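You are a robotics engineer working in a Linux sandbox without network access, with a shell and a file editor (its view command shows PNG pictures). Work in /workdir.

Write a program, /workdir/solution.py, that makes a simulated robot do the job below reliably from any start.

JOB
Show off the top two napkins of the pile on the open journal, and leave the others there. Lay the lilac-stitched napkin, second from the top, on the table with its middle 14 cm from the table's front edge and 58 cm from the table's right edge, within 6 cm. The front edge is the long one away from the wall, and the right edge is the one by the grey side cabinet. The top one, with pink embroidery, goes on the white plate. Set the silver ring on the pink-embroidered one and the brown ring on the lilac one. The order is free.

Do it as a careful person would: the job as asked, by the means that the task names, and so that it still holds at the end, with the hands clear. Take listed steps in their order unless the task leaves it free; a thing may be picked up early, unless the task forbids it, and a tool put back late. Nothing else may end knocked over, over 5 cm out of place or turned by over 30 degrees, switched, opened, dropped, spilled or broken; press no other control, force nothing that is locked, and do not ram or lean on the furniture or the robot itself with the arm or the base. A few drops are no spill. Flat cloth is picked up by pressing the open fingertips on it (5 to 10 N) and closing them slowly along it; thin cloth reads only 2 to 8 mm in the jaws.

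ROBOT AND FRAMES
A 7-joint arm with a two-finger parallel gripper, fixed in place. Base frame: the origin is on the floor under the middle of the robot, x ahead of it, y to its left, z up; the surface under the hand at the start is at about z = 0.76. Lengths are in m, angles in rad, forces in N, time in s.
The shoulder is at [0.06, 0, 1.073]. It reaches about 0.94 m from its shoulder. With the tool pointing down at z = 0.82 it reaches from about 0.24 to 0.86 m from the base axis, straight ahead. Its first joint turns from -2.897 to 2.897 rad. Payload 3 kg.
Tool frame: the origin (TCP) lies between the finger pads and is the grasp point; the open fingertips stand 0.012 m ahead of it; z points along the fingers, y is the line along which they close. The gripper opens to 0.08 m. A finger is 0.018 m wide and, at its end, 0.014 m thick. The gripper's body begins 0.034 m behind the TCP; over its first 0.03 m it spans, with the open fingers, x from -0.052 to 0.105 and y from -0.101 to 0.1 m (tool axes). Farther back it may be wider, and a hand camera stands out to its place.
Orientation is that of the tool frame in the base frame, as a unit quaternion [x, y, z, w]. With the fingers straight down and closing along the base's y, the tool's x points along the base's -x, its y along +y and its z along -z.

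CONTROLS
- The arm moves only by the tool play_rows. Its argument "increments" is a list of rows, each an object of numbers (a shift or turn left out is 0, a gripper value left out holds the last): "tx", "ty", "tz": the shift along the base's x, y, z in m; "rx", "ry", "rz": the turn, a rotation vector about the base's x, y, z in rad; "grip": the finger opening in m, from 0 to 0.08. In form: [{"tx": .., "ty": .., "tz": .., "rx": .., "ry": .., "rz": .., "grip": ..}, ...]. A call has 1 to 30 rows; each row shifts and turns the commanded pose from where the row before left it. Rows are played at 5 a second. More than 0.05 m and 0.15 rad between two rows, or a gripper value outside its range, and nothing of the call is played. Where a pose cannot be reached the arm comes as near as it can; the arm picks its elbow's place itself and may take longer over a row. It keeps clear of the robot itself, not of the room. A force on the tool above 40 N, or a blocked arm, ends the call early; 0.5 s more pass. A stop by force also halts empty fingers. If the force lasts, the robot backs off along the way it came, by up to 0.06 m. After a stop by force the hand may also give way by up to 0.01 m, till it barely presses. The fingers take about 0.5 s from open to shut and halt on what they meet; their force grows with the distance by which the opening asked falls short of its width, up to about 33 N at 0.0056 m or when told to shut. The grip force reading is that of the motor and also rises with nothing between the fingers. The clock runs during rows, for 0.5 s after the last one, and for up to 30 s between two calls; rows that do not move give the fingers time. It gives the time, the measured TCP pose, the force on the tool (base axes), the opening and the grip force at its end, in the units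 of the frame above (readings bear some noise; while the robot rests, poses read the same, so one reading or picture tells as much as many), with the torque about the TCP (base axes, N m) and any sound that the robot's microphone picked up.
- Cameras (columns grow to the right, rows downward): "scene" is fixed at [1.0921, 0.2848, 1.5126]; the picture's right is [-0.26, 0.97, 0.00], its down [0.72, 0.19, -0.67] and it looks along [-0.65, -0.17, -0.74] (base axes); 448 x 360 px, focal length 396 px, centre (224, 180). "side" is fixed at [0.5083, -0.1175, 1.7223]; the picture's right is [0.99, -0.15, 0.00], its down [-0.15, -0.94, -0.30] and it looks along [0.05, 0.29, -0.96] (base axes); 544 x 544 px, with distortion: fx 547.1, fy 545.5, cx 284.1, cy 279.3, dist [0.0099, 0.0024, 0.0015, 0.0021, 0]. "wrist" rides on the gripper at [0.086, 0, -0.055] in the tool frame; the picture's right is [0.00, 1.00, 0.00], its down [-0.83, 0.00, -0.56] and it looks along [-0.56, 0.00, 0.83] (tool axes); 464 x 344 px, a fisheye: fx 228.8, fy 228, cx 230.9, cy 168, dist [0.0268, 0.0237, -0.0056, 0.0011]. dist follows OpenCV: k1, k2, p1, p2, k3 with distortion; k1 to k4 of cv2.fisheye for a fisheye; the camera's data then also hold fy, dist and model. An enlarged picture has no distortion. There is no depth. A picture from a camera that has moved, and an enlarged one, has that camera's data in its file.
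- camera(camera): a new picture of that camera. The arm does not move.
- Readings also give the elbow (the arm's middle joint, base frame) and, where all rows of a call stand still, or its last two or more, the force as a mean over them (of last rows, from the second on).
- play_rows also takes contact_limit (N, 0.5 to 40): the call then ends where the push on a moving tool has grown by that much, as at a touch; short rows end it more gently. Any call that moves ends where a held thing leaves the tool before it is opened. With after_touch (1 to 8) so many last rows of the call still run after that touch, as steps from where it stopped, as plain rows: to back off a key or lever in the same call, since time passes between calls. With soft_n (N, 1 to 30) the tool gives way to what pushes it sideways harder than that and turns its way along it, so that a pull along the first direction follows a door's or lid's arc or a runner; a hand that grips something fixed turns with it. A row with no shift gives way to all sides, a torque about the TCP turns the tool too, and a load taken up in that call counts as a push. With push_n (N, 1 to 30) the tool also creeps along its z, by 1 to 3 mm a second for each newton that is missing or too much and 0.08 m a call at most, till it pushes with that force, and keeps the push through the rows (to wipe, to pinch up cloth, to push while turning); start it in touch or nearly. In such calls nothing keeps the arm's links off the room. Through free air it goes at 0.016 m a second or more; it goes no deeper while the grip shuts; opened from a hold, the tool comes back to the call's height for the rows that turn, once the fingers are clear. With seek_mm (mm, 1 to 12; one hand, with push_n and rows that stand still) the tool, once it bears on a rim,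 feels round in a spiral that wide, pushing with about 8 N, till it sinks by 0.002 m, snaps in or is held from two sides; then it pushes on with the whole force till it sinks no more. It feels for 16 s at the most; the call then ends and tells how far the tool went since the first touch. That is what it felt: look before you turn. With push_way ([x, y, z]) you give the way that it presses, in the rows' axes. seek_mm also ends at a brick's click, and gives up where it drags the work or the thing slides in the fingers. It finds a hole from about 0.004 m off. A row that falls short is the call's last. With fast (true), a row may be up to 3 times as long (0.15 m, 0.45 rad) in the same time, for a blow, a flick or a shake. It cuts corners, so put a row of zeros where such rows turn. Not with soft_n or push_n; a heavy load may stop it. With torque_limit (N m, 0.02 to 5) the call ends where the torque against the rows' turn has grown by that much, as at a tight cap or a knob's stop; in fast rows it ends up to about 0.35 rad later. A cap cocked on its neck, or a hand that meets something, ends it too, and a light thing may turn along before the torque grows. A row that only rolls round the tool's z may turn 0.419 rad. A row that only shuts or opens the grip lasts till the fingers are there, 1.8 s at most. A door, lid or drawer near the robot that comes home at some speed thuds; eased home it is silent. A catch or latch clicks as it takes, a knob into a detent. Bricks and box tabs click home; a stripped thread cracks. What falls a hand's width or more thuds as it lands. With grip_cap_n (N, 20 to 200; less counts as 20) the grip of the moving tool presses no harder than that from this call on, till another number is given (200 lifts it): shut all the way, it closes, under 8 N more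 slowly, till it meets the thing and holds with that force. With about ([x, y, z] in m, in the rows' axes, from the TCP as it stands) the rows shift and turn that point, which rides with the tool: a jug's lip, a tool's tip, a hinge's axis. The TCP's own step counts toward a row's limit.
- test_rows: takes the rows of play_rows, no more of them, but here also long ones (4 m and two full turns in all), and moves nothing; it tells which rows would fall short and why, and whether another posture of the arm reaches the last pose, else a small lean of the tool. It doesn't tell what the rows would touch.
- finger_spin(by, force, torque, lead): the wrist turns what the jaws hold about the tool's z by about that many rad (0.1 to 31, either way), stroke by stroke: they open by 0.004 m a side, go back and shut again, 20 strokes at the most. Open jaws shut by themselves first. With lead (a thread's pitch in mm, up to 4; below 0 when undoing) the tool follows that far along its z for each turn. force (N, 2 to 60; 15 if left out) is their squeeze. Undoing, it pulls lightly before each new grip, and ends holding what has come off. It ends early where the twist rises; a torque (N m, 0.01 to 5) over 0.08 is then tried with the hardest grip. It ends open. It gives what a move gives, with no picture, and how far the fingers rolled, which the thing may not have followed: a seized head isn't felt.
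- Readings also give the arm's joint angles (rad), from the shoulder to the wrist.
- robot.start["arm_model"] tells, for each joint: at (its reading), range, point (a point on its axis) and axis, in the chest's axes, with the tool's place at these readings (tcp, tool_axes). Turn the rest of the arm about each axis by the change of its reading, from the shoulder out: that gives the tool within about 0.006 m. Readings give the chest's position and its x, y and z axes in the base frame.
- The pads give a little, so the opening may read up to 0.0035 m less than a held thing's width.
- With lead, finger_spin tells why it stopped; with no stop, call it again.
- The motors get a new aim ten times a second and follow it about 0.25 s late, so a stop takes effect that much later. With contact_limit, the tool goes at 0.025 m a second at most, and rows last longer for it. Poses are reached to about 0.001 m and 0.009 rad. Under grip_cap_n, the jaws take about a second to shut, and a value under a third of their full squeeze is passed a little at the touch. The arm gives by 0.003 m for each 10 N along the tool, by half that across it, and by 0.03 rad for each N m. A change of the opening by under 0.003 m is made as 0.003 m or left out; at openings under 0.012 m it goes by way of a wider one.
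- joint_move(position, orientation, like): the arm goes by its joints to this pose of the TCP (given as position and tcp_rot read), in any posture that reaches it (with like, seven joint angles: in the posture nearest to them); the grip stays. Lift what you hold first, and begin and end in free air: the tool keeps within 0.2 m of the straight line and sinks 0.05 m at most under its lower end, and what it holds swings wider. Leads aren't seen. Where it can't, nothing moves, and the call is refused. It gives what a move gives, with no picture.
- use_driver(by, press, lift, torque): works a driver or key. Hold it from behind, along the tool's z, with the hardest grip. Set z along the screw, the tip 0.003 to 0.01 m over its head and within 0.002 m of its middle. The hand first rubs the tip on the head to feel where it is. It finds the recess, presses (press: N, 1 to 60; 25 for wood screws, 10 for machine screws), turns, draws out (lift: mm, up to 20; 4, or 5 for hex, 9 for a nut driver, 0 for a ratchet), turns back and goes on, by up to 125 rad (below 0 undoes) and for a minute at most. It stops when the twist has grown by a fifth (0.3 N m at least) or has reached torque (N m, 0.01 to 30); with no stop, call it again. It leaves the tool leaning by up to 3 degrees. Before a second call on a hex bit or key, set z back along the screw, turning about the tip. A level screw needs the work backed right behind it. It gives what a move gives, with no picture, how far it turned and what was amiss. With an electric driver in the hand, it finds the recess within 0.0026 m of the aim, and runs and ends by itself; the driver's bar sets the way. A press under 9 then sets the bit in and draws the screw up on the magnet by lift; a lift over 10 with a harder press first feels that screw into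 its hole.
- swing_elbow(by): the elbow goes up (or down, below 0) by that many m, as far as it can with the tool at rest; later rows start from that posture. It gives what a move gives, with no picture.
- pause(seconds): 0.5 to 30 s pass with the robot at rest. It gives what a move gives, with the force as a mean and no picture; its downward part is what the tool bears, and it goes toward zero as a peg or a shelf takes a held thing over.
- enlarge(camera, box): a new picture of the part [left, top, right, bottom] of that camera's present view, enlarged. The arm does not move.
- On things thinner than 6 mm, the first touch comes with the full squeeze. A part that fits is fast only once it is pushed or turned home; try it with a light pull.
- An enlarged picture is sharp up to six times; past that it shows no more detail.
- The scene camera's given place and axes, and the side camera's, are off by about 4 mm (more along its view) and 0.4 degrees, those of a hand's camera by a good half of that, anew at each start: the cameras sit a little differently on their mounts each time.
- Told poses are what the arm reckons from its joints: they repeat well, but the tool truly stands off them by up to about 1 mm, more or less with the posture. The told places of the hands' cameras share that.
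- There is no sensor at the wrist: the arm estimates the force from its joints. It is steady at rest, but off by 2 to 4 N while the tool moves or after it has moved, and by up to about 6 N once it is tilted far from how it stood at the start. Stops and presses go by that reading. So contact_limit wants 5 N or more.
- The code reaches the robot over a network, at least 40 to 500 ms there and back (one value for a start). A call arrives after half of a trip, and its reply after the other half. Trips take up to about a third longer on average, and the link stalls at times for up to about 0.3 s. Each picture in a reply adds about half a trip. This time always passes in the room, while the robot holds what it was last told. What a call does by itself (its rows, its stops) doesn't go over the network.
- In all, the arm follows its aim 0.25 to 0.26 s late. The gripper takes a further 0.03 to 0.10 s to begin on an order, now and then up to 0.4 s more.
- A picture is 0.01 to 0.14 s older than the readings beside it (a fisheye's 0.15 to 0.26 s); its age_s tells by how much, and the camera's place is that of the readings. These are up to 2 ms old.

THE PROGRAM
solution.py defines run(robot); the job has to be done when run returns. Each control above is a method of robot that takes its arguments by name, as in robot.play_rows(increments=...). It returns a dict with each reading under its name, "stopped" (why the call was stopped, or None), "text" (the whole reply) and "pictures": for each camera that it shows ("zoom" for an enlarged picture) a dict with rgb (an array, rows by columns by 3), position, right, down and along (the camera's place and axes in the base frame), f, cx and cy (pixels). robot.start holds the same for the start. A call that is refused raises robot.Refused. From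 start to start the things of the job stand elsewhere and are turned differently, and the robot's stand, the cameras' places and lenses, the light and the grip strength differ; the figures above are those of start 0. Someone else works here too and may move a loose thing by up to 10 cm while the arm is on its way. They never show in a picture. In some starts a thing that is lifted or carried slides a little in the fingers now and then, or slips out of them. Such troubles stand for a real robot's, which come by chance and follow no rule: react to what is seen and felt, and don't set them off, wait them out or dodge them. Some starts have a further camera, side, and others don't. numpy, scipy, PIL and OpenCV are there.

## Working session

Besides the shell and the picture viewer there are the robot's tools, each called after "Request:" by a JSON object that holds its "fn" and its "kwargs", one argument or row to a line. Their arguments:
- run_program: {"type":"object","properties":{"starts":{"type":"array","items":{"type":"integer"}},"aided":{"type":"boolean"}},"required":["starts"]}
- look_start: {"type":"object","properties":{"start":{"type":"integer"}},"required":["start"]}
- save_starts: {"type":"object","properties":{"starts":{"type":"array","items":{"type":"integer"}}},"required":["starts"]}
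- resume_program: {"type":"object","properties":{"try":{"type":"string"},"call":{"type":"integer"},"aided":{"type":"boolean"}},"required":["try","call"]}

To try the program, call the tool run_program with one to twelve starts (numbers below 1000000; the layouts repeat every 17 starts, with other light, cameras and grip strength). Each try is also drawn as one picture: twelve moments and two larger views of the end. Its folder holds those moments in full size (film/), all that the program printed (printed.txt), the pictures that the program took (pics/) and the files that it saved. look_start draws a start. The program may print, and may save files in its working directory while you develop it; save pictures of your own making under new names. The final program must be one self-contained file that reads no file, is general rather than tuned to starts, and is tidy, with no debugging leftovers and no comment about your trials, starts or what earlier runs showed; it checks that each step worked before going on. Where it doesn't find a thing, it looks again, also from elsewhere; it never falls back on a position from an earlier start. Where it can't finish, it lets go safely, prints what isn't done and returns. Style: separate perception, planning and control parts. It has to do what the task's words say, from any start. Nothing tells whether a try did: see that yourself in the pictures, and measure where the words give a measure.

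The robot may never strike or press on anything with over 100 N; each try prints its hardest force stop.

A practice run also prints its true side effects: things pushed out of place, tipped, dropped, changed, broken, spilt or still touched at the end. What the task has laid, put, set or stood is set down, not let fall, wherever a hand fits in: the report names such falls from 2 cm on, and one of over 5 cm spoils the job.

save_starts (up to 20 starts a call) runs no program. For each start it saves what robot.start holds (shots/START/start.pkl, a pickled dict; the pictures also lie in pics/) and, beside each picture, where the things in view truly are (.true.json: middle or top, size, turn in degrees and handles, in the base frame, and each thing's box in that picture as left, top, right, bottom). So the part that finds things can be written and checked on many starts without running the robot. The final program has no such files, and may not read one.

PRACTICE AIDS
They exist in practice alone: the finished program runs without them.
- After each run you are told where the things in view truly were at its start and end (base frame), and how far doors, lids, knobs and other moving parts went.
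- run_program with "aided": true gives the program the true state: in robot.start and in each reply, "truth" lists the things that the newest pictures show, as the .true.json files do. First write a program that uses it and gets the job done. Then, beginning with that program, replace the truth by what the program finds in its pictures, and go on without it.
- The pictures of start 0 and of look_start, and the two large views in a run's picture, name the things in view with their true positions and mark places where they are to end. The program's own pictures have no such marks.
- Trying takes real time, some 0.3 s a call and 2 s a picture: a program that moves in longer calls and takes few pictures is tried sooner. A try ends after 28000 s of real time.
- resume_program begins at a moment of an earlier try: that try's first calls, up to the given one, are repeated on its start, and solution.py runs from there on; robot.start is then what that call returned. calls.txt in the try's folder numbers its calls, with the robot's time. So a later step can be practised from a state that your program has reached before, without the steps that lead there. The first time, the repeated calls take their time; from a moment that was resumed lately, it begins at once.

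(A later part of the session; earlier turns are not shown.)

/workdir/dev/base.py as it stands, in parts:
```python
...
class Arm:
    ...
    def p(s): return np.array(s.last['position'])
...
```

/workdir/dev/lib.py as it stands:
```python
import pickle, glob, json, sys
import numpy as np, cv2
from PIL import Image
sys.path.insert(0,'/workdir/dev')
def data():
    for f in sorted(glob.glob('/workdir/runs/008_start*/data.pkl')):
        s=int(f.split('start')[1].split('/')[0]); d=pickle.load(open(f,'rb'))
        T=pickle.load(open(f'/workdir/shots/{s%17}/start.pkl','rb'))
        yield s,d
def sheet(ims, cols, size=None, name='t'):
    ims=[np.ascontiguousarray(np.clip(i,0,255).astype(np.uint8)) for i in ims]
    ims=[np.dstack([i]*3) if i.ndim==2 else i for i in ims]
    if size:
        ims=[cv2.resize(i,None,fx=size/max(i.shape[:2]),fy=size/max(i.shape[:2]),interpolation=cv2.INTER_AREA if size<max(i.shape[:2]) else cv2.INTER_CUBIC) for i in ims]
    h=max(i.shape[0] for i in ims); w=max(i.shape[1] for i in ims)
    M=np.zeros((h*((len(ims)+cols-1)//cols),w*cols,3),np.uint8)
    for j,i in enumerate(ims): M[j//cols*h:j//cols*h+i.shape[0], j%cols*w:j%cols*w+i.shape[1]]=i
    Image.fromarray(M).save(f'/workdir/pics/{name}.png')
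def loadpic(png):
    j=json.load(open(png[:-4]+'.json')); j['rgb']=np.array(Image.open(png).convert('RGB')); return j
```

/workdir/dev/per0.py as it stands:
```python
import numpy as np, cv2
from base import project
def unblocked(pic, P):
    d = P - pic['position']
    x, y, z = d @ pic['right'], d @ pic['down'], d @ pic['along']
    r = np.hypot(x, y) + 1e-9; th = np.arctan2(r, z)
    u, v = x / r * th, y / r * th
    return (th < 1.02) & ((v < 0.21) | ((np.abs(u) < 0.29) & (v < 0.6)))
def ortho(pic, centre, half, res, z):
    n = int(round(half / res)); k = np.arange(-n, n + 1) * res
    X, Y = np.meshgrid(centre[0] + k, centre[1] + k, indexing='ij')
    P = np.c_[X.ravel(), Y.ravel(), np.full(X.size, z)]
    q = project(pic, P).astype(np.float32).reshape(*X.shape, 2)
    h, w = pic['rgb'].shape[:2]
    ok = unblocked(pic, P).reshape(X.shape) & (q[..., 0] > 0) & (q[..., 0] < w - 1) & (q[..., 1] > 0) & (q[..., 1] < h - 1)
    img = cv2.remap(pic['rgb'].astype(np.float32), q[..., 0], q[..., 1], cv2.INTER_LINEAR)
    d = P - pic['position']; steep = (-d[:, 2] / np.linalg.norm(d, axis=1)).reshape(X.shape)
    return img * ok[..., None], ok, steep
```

View /workdir/pics/t.png

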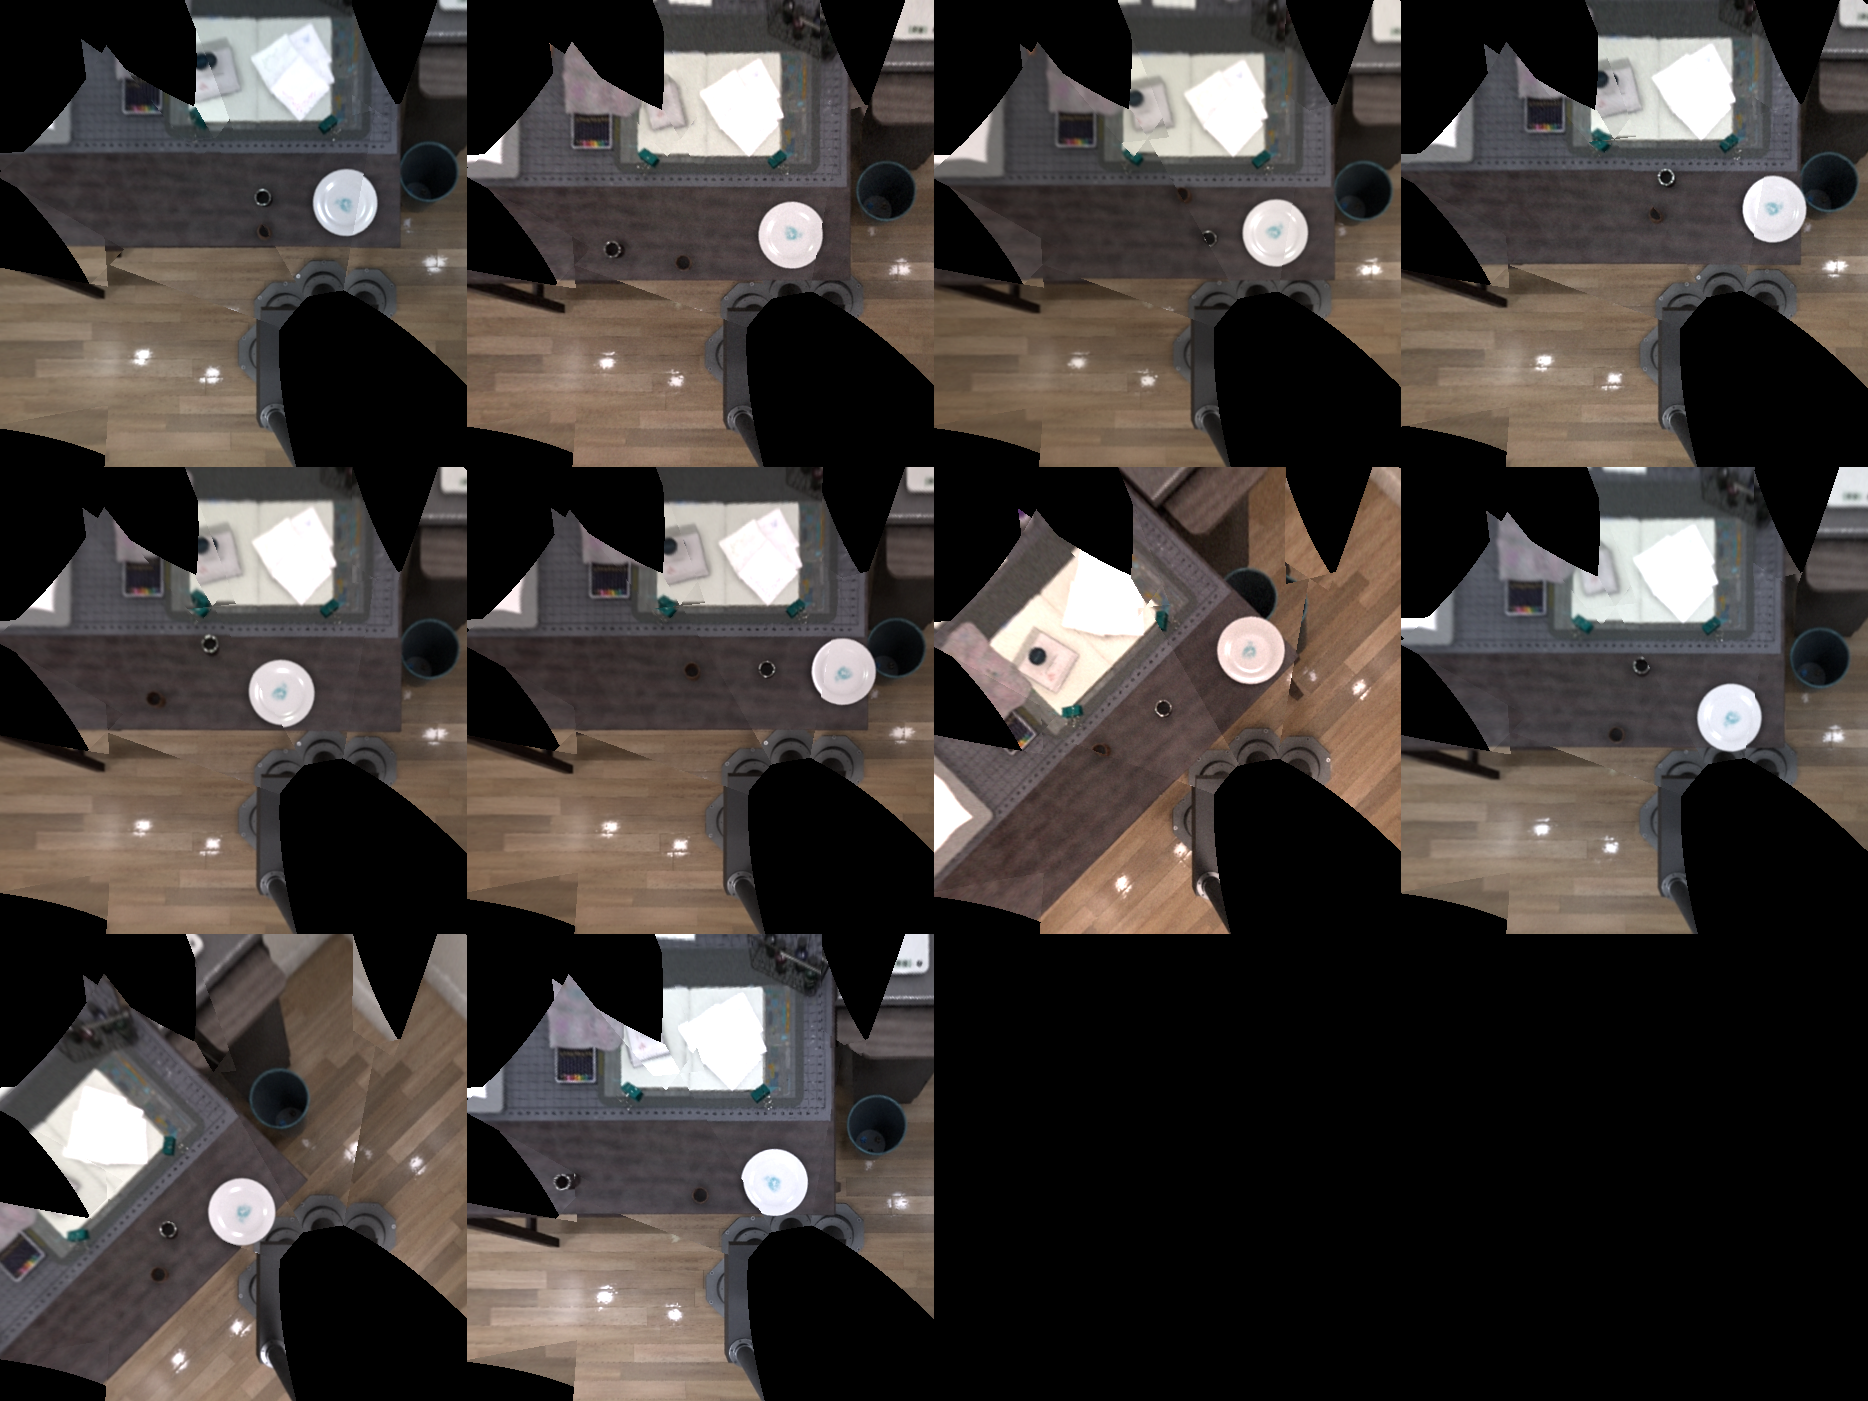

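```bash
cd /workdir/dev; cat > m3.py <<'EOF'
from lib import *
from per0 import *
ims=[]
for k in (0,1):
  for kind in ('survey','raw','zoom'):
    for s,d in data():
        c=[t for t in d['truth'] if 'ring' in t['name']][k]['centre']
        if kind=='survey':
            V=[ortho(p,c,0.045,0.0005,0.788) for t,p,_,_ in d['pics'] if t=='survey']
            v=max(V,key=lambda v:(v[1]*v[2]).mean())
        else:
            v=[ortho(p,c,0.045,0.0005,0.788) for t,p,_,_ in d['pics'] if t==f'ring{k}'+('z' if kind=='zoom' else '')][0]
        im=v[0]*2; cv2.circle(im,(90,90),1,(0,255,0),-1); ims.append(im[::-1,::-1])
sheet(ims,10)
EOF
python3 m3.py
```

```text
(no output)
```

View /workdir/pics/t.png

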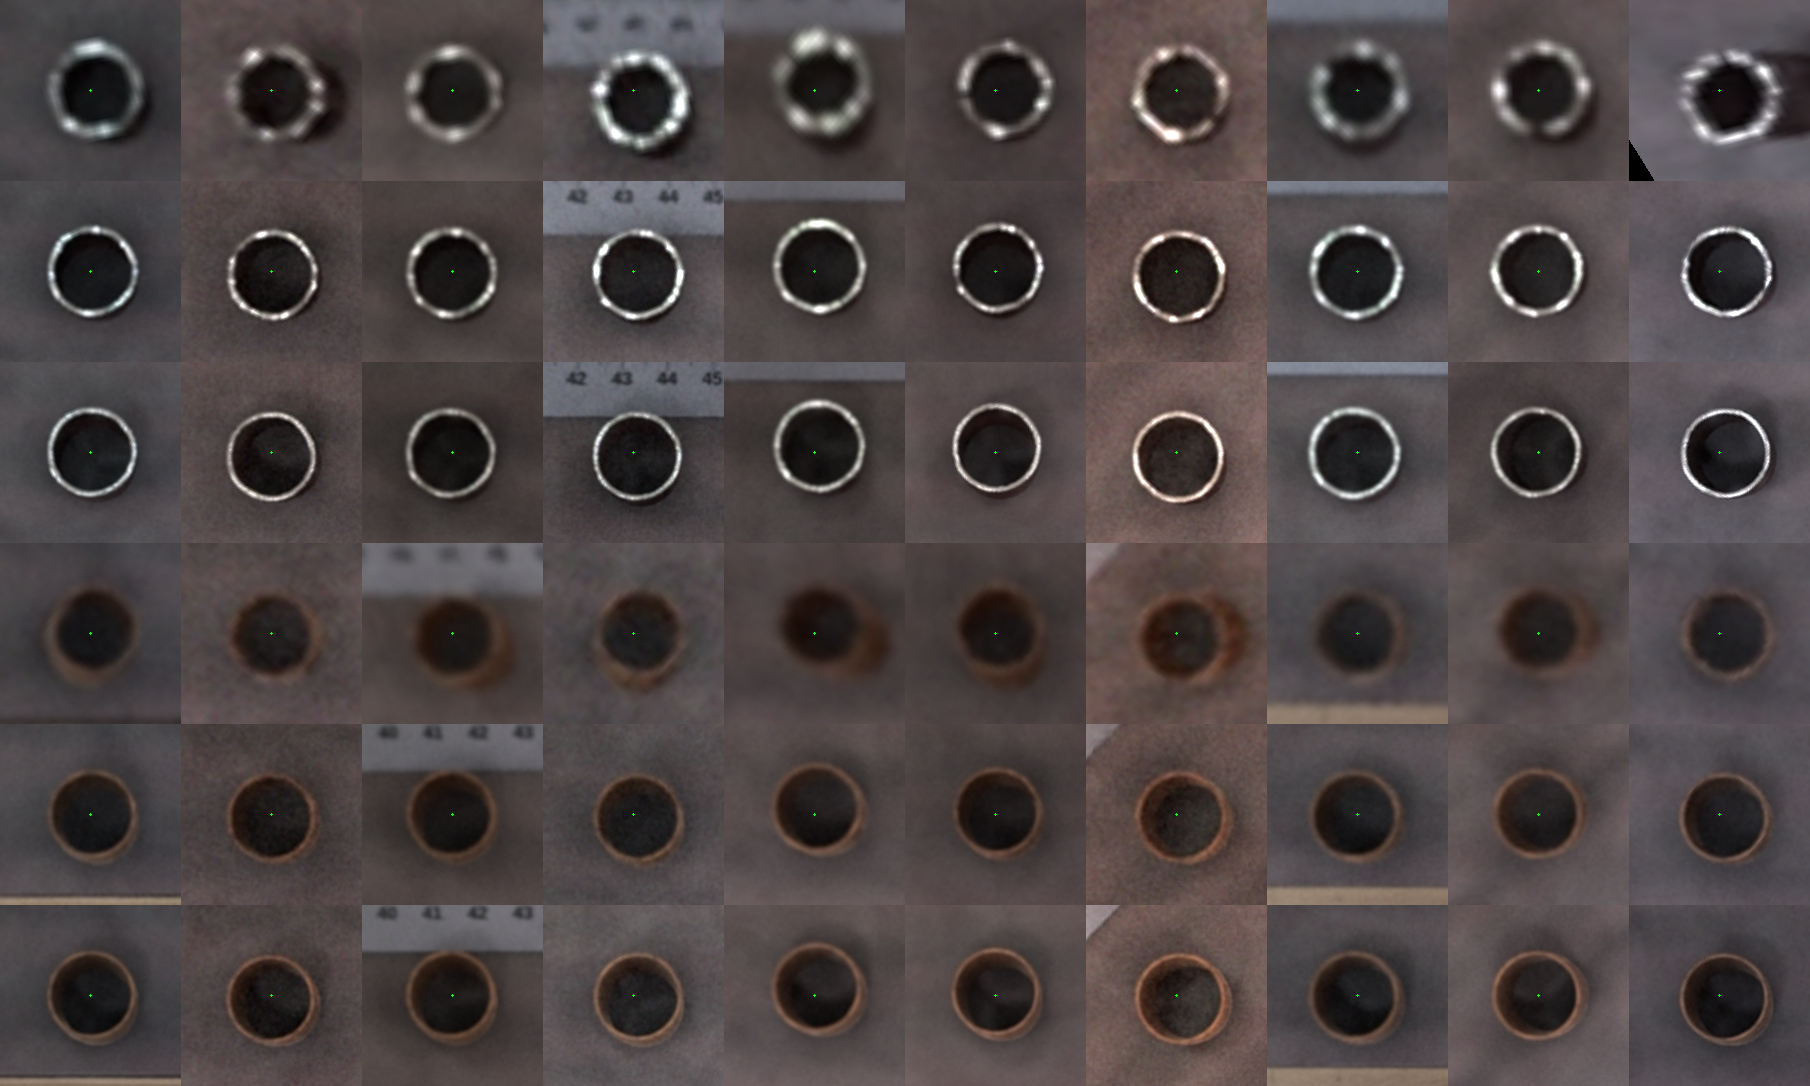

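```bash
cd /workdir/dev; cat > m4.py <<'EOF'
from lib import *
from per0 import *
ims=[]
for s,d in list(data())[:10]:
    t=[t for t in d['truth'] if 'pink' in t['name']][0]; c=np.array(t['centre'])
    for tag in ['pilez']:
        im,ok,_=[ortho(p,c,0.13,0.0006,0.788) for tg,p,_,_ in d['pics'] if tg==tag][0]
        w=np.median(im[190:240,190:240].reshape(-1,3),0)
        im=(im/w-0.6)*500
        for k in t['corners']: cv2.circle(im,tuple(((np.array(k[:2])-c[:2])/0.0006+217)[::-1].round().astype(int).tolist()),2,(0,255,0),-1)
        ims.append(im[::-1,::-1])
sheet(ims,4)
EOF
python3 m4.py
```

```text
(no output)
```

View /workdir/pics/t.png

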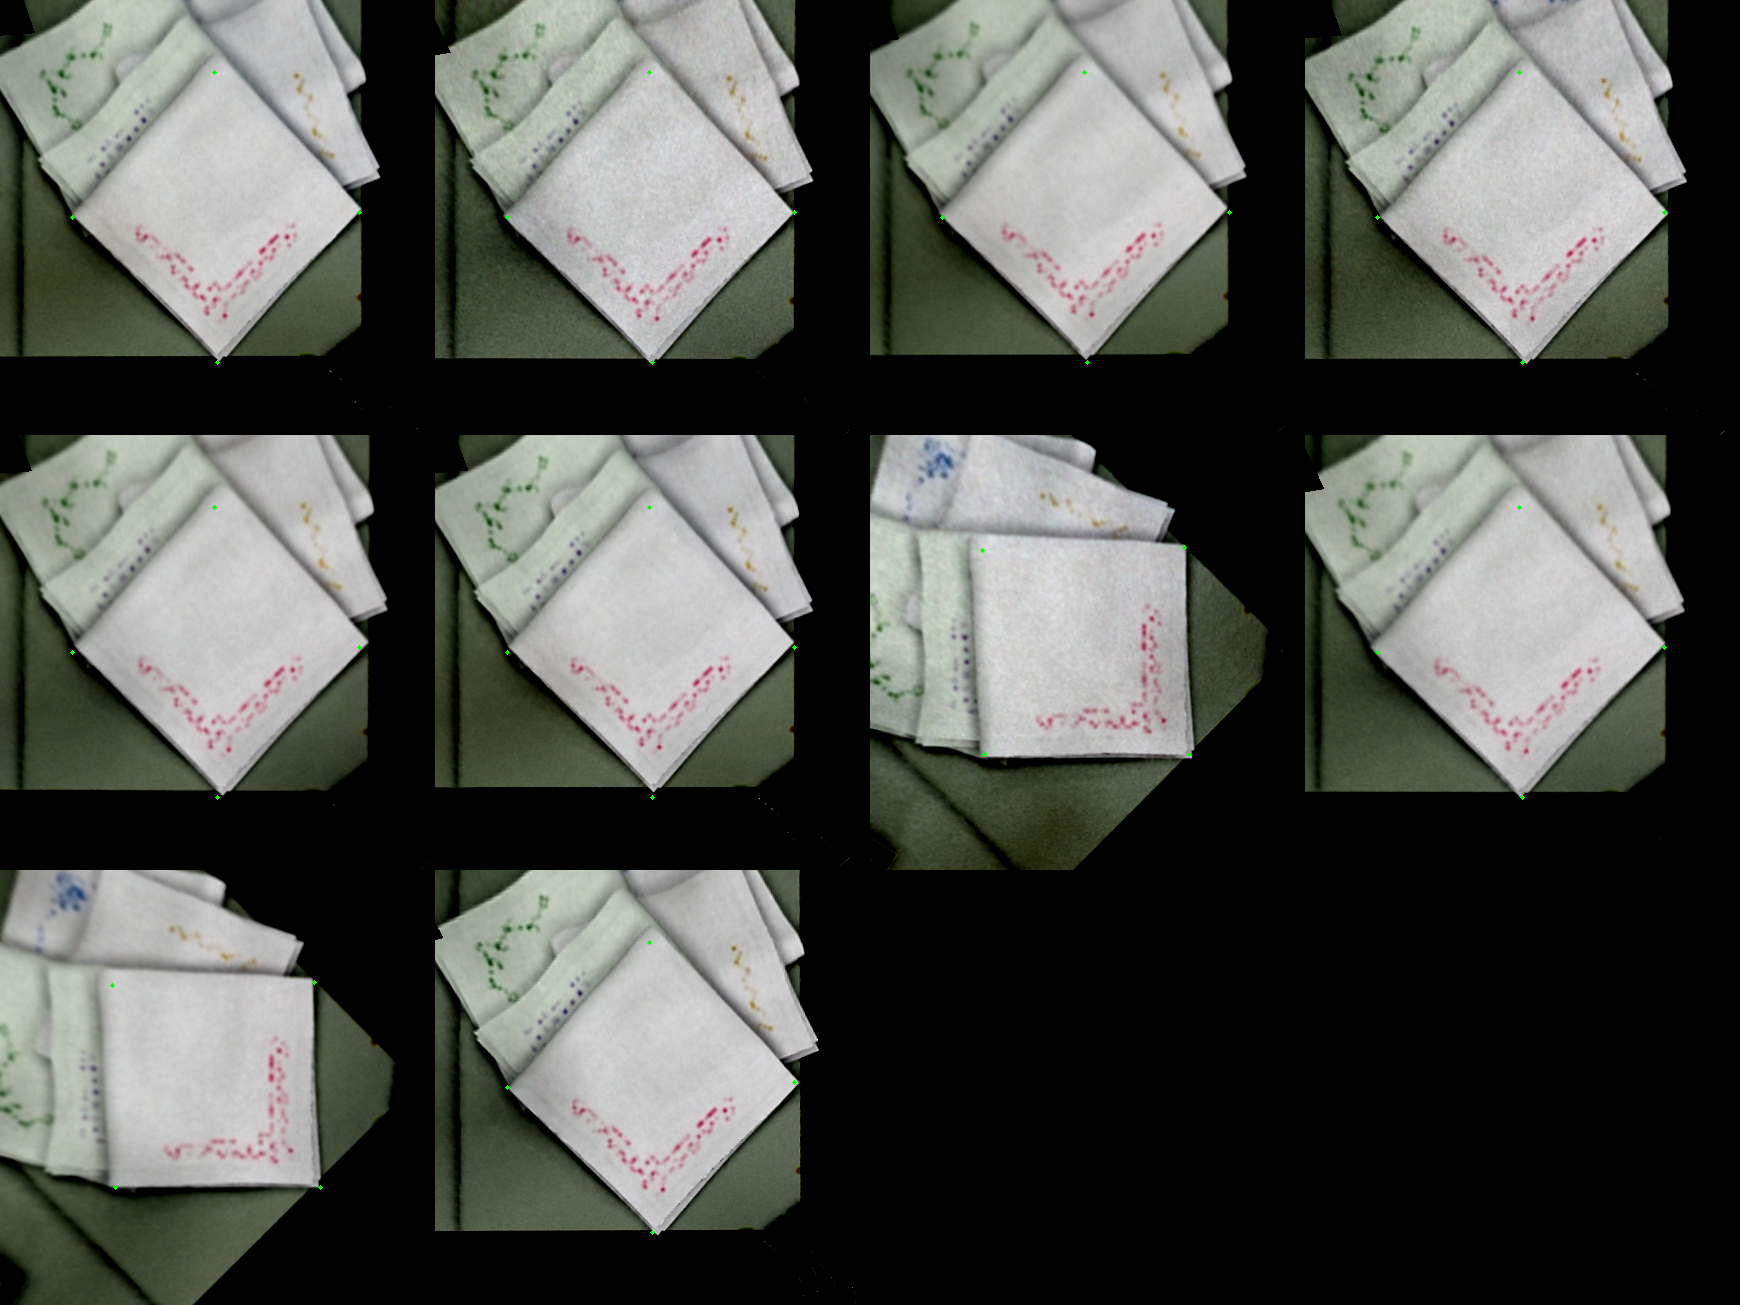

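```bash
cd /workdir; ls runs; ls runs/006_start0/pics runs/005_start11/pics; cat dev/e6.py
```

```text
002_start0
003_start0
004_start0
004_start1
004_start11
004_start2
004_start3
004_start4
005_start0
005_start1
005_start10
005_start11
005_start12
005_start2
005_start3
005_start4
005_start5
005_start6
005_start7
005_start9
006_start0
006_start12
006_start15
006_start16
006_start2
006_start4
006_start6
006_start7
007_start11
008_start102
008_start103
008_start105
008_start106
008_start108
008_start109
008_start110
008_start113
008_start115
008_start116
runs/005_start11/pics:
000_scene.json
000_scene.png
000_side.json
000_side.png
000_wrist.json
000_wrist.png
008_wrist.json
008_wrist.png
009_zoom.json
009_zoom.png
017_wrist.json
017_wrist.png
018_zoom.json
018_zoom.png
026_wrist.json
026_wrist.png
027_zoom.json
027_zoom.png
035_wrist.json
035_wrist.png
036_zoom.json
036_zoom.png

runs/006_start0/pics:
000_scene.json
000_scene.png
000_side.json
000_side.png
000_wrist.json
000_wrist.png
009_wrist.json
009_wrist.png
010_zoom.json
010_zoom.png
013_zoom.json
013_zoom.png
022_wrist.json
022_wrist.png
023_zoom.json
023_zoom.png
032_wrist.json
032_wrist.png
033_zoom.json
033_zoom.png
036_zoom.json
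036_zoom.png
044_wrist.json
044_wrist.png
046_zoom.json
046_zoom.png
def run(robot):
    a = Arm(robot)
    short = lambda r: log(' / '.join(l for l in r['text'].split('\n') if not l.startswith(('chest', 'torque', 'elbow'))))
    a.show = lambda tag='': short(a.last)
    short(robot.start)
    to = [0.351, 0.013]
    a.move([to[0], to[1], 0.795], step=0.015)
    a.move([to[0], to[1], 0.76], step=0.004, contact_limit=5)
    r = robot.test_rows(increments=[{'tz': 0.1}, {'tx': -0.1}, {'tz': -0.1}, {'tx': -0.1}, {'rz': 3.0}]); log(r)
    r = robot.test_rows(increments=[{'tz': 0.1}]); log(r)
```

```bash
cd /workdir/dev; cat > m5.py <<'EOF'
from lib import *
from per0 import *
ims=[]
for r in ['006_start0','006_start2','006_start7','006_start12']:
    fs=sorted(glob.glob(f'/workdir/runs/{r}/pics/0*_wrist.png'))[1:]
    for f in fs: ims.append(loadpic(f)['rgb']*1.3)
sheet(ims,4)
EOF
python3 m5.py; ls /workdir/runs/004_start0/pics /workdir/runs/004_start3/pics
```

```text
/workdir/runs/004_start0/pics:
000_scene.json
000_scene.png
000_side.json
000_side.png
000_wrist.json
000_wrist.png
008_wrist.json
008_wrist.png
009_zoom.json
009_zoom.png
016_wrist.json
016_wrist.png
017_zoom.json
017_zoom.png
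020_wrist.json
020_wrist.png
021_zoom.json
021_zoom.png
025_wrist.json
025_wrist.png
026_zoom.json
026_zoom.png
033_wrist.json
033_wrist.png
034_zoom.json
034_zoom.png
042_wrist.json
042_wrist.png
043_zoom.json
043_zoom.png
051_wrist.json
051_wrist.png
052_zoom.json
052_zoom.png
054_wrist.json
054_wrist.png
055_zoom.json
055_zoom.png
060_wrist.json
060_wrist.png
061_zoom.json
061_zoom.png
067_wrist.json
067_wrist.png
068_zoom.json
068_zoom.png

/workdir/runs/004_start3/pics:
000_scene.json
000_scene.png
000_side.json
000_side.png
000_wrist.json
000_wrist.png
008_wrist.json
008_wrist.png
009_zoom.json
009_zoom.png
017_wrist.json
017_wrist.png
018_zoom.json
018_zoom.png
020_wrist.json
020_wrist.png
021_zoom.json
021_zoom.png
026_wrist.json
026_wrist.png
027_zoom.json
027_zoom.png
034_wrist.json
034_wrist.png
035_zoom.json
035_zoom.png
043_wrist.json
043_wrist.png
044_zoom.json
044_zoom.png
052_wrist.json
052_wrist.png
053_zoom.json
053_zoom.png
056_wrist.json
056_wrist.png
057_zoom.json
057_zoom.png
062_wrist.json
062_wrist.png
063_zoom.json
063_zoom.png
070_wrist.json
070_wrist.png
071_zoom.json
071_zoom.png
```

View /workdir/pics/t.png

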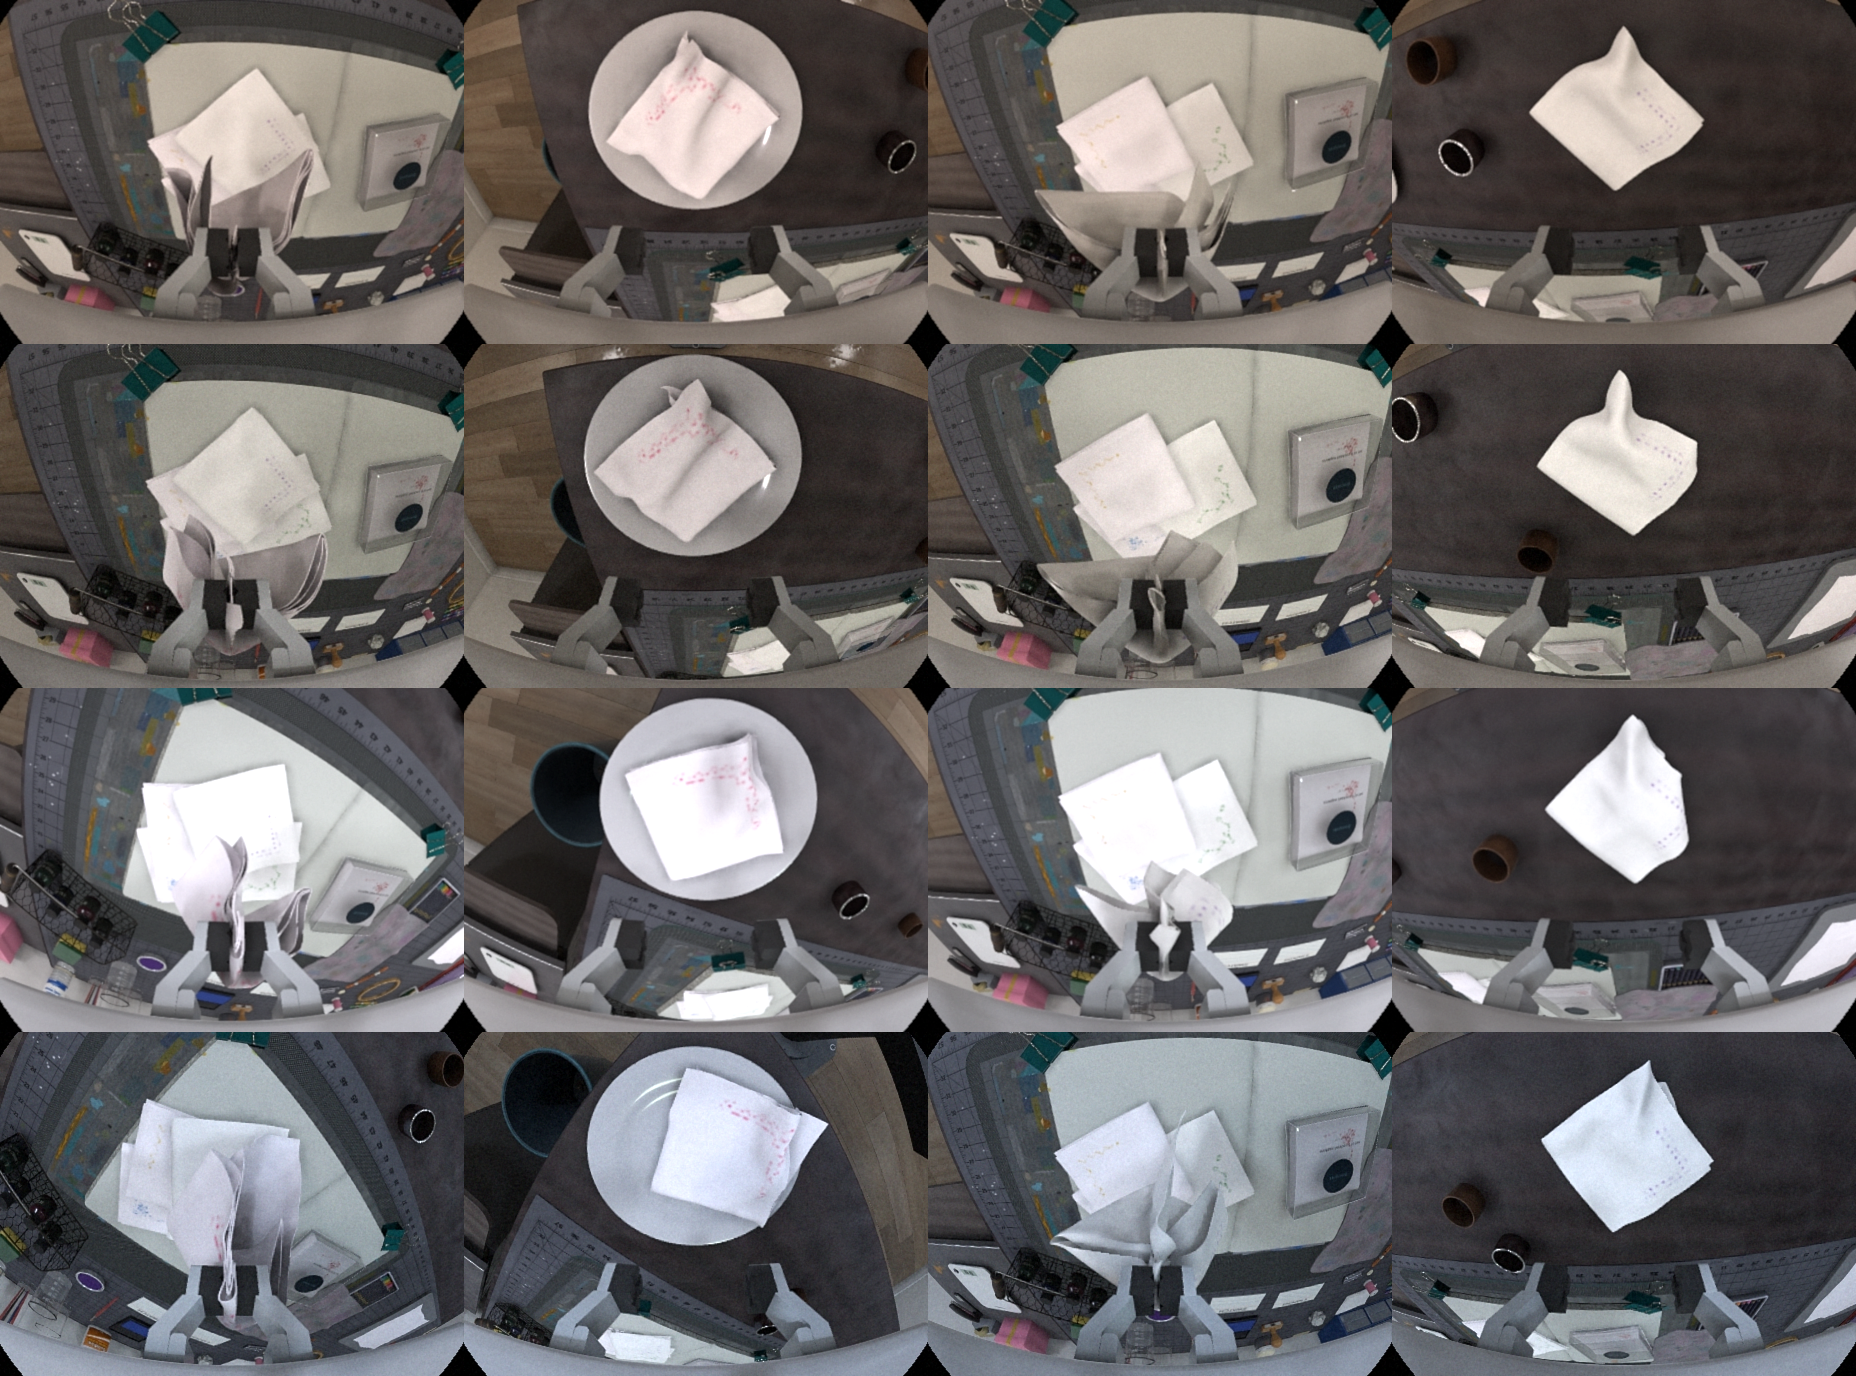

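```bash
cd /workdir; grep -h "laid\|^pink\|^lilac" runs/006_*/log.txt | cut -c1-120; python3 - <<'EOF'
import pickle,numpy as np,glob
for s in range(17):
    d=pickle.load(open(f'shots/{s}/start.pkl','rb')); p=d['pictures']['wrist']['rgb']
    print(s, np.percentile(p.reshape(-1,3),99.5,axis=0), np.median(p[330:340,200:260].reshape(-1,3),0), d['position'], np.round(d['tcp_rot'],2))
d=pickle.load(open('runs/008_start102/data.pkl','rb'))
print([t for t in d['truth'] if 'pink' in t['name']])
print(pickle.load(open(f'shots/0/start.pkl','rb')).keys())
EOF
```

```text
pink (0.013, 0.013, 135, 0.06)
  laid [ 0.489 -0.034] pink c[0.485, -0.031, 0.773] top 0.79 open 0.24 spread 10
lilac (0.013, 0.013, 135, 0.06)
  laid [0.495 0.38 ] lila c[0.486, 0.378, 0.766] top 0.782 open 0.24 spread 48
pink (0.02, 0.018, 0, 0.07)
  laid [ 0.432 -0.039] pink c[0.401, -0.024, 0.773] top 0.797 open 0.26 spread 32
lilac (0.016, 0.016, 135, 0.035)
  laid [0.445 0.43 ] lila c[0.442, 0.437, 0.766] top 0.78 open 0.25 spread 76
pink (0.016, 0.016, 135, 0.035)
  laid [0.431 0.014] pink c[0.487, 0.049, 0.778] top 0.805 open 0.41 spread 262
lilac (0.022, 0.022, 135, 0.075)
  laid [0.395 0.48 ] lila c[0.386, 0.477, 0.77] top 0.793 open 0.22 spread 89
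pink (0.04, 0.02, 0, 0.055)
  laid [ 0.465 -0.028] pink c[0.457, -0.025, 0.77] top 0.783 open 0.26 spread 8
lilac (0.016, 0.022, 115, 0.07)
  laid [0.445 0.49 ] lila c[0.435, 0.492, 0.768] top 0.79 open 0.2 spread 36
pink (0.017, 0.017, 135, 0.07)
  laid [ 0.413 -0.016] pink c[0.405, -0.023, 0.772] top 0.798 open 0.24 spread 35
lilac (0.018, 0.018, 135, 0.07)
  laid [0.445 0.49 ] lila c[0.436, 0.492, 0.769] top 0.791 open 0.22 spread 63
pink (0.035, 0.016, 0, 0.07)
  laid [ 0.474 -0.117] pink c[0.458, -0.105, 0.773] top 0.798 open 0.26 spread 51
lilac (0.02, 0.012, 0, 0.06)
  laid [0.445 0.38 ] lila c[0.429, 0.388, 0.766] top 0.782 open 0.24 spread 52
pink (0.05, 0.014, 0, 0.07)
  laid [0.42 0.16] pink c[0.417, 0.15, 0.775] top 0.796 open 0.22 spread 10
lilac (0.012, 0.02, 90, 0.06)
  laid [0.445 0.66 ] lila c[0.458, 0.635, 0.769] top 0.783 open 0.27 spread 156
pink (0.025, 0.016, 160, 0.07)
  laid [ 0.483 -0.124] pink c[0.472, -0.116, 0.771] top 0.79 open 0.25 spread 7
lilac (0.022, 0.022, 135, 0.05)
  laid [0.445 0.46 ] lila c[0.441, 0.466, 0.767] top 0.782 open 0.22 spread 41
0 [172. 160. 155.] [92.  83.5 77. ] [0.3696, 0.2905, 1.0711] [ 0.  1.  0. -0.]
1 [193. 194. 201.] [117. 121. 128.] [0.5355, 0.031, 1.0519] [0. 1. 0. 0.]
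2 [167. 160. 157.] [92.  81.  73.5] [0.3745, 0.3724, 1.0819] [0. 1. 0. 0.]
3 [181. 166. 170.] [94. 86. 86.] [0.4306, 0.2845, 1.0656] [0. 1. 0. 0.]
4 [255. 255. 255.] [152. 147. 153.] [0.4795, -0.0794, 1.054] [0. 1. 0. 0.]
5 [183. 169. 170.] [95. 86. 81.] [0.4715, -0.1126, 0.995] [-0.  1.  0.  0.]
6 [206. 194. 200.] [89. 81. 80.] [0.223, 0.3152, 1.0232] [0. 1. 0. 0.]
7 [192. 189. 197.] [81. 78. 79.] [0.5002, 0.2475, 1.0203] [0. 1. 0. 0.]
8 [193. 186. 193.] [71. 66. 64.] [0.2618, 0.405, 1.0546] [-0.  1.  0.  0.]
9 [157. 152. 152.] [79. 68. 63.] [0.2748, 0.418, 1.0602] [0. 1. 0. 0.]
10 [198. 189. 187.] [123. 118. 116.] [0.2459, 0.3425, 0.9808] [0. 1. 0. 0.]
11 [201. 192. 201.] [138. 132. 136.] [0.3793, 0.4114, 1.0409] [0. 1. 0. 0.]
12 [151. 156. 167.] [57. 59. 62.] [0.4009, 0.2735, 1.0062] [0. 1. 0. 0.]
13 [196. 181. 183.] [107.  97.  93.] [0.0039, 0.3934, 1.0064] [-0.  1.  0.  0.]
14 [202. 199. 205.] [137. 136. 140.] [0.5177, -0.092, 1.0132] [0. 1. 0. 0.]
15 [170. 162. 159.] [105.  98.  92.] [0.4809, -0.1558, 1.057] [-0.  1.  0. -0.]
16 [190. 185. 192.] [74. 71. 70.] [0.4299, -0.1234, 0.9777] [-0.  1.  0. -0.]
[{'name': 'pink stitched napkin', 'centre': [0.807, 0.101, 0.791], 'corners': [[0.894, 0.103, 0.8], [0.807, 0.188, 0.79], [0.72, 0.101, 0.783], [0.81, 0.016, 0.79]], 'top_z': 0.803, 'own_corners': [[0.72, 0.101, 0.783], [0.723, 0.097, 0.785], [0.726, 0.099, 0.786], [0.724, 0.102, 0.786]], 'lies_open': 0.27}]
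dict_keys(['stopped', 'text', 'time_s', 'position', 'tcp_rot', 'contact_force', 'torque', 'finger_gap', 'finger_force', 'joint angles', 'elbow', 'chest position', 'chest axes', 'pictures', 'arm_model'])
```

```bash
cd /workdir/dev; cat > m6.py <<'EOF'
from lib import *
ims=[loadpic('/workdir/shots/4/pics/000_wrist.png')['rgb']] if glob.glob('/workdir/shots/4/pics/000_wrist.png') else []
for f in sorted(glob.glob('/workdir/runs/006_start4/pics/0*_wrist.png'))[1:4]: ims.append(loadpic(f)['rgb'])
for r in ['004_start0','004_start3','004_start2','004_start4']:
    for f in sorted(glob.glob(f'/workdir/runs/{r}/pics/0*_zoom.png'))[-2:]: ims.append(loadpic(f)['rgb'])
sheet(ims,4,400)
for f in sorted(glob.glob('/workdir/runs/00[68]*/pics/0*_wrist.png')):
    a=loadpic(f)['rgb']; fr=(a.min(2)>245).mean()
    if fr>0.003: print(f,round(fr,3))
EOF
python3 m6.py
```

```text
/workdir/runs/006_start4/pics/000_wrist.png 0.016
/workdir/runs/006_start4/pics/045_wrist.png 0.037
/workdir/runs/008_start110/pics/000_wrist.png 0.004
/workdir/runs/008_start115/pics/021_wrist.png 0.004
```

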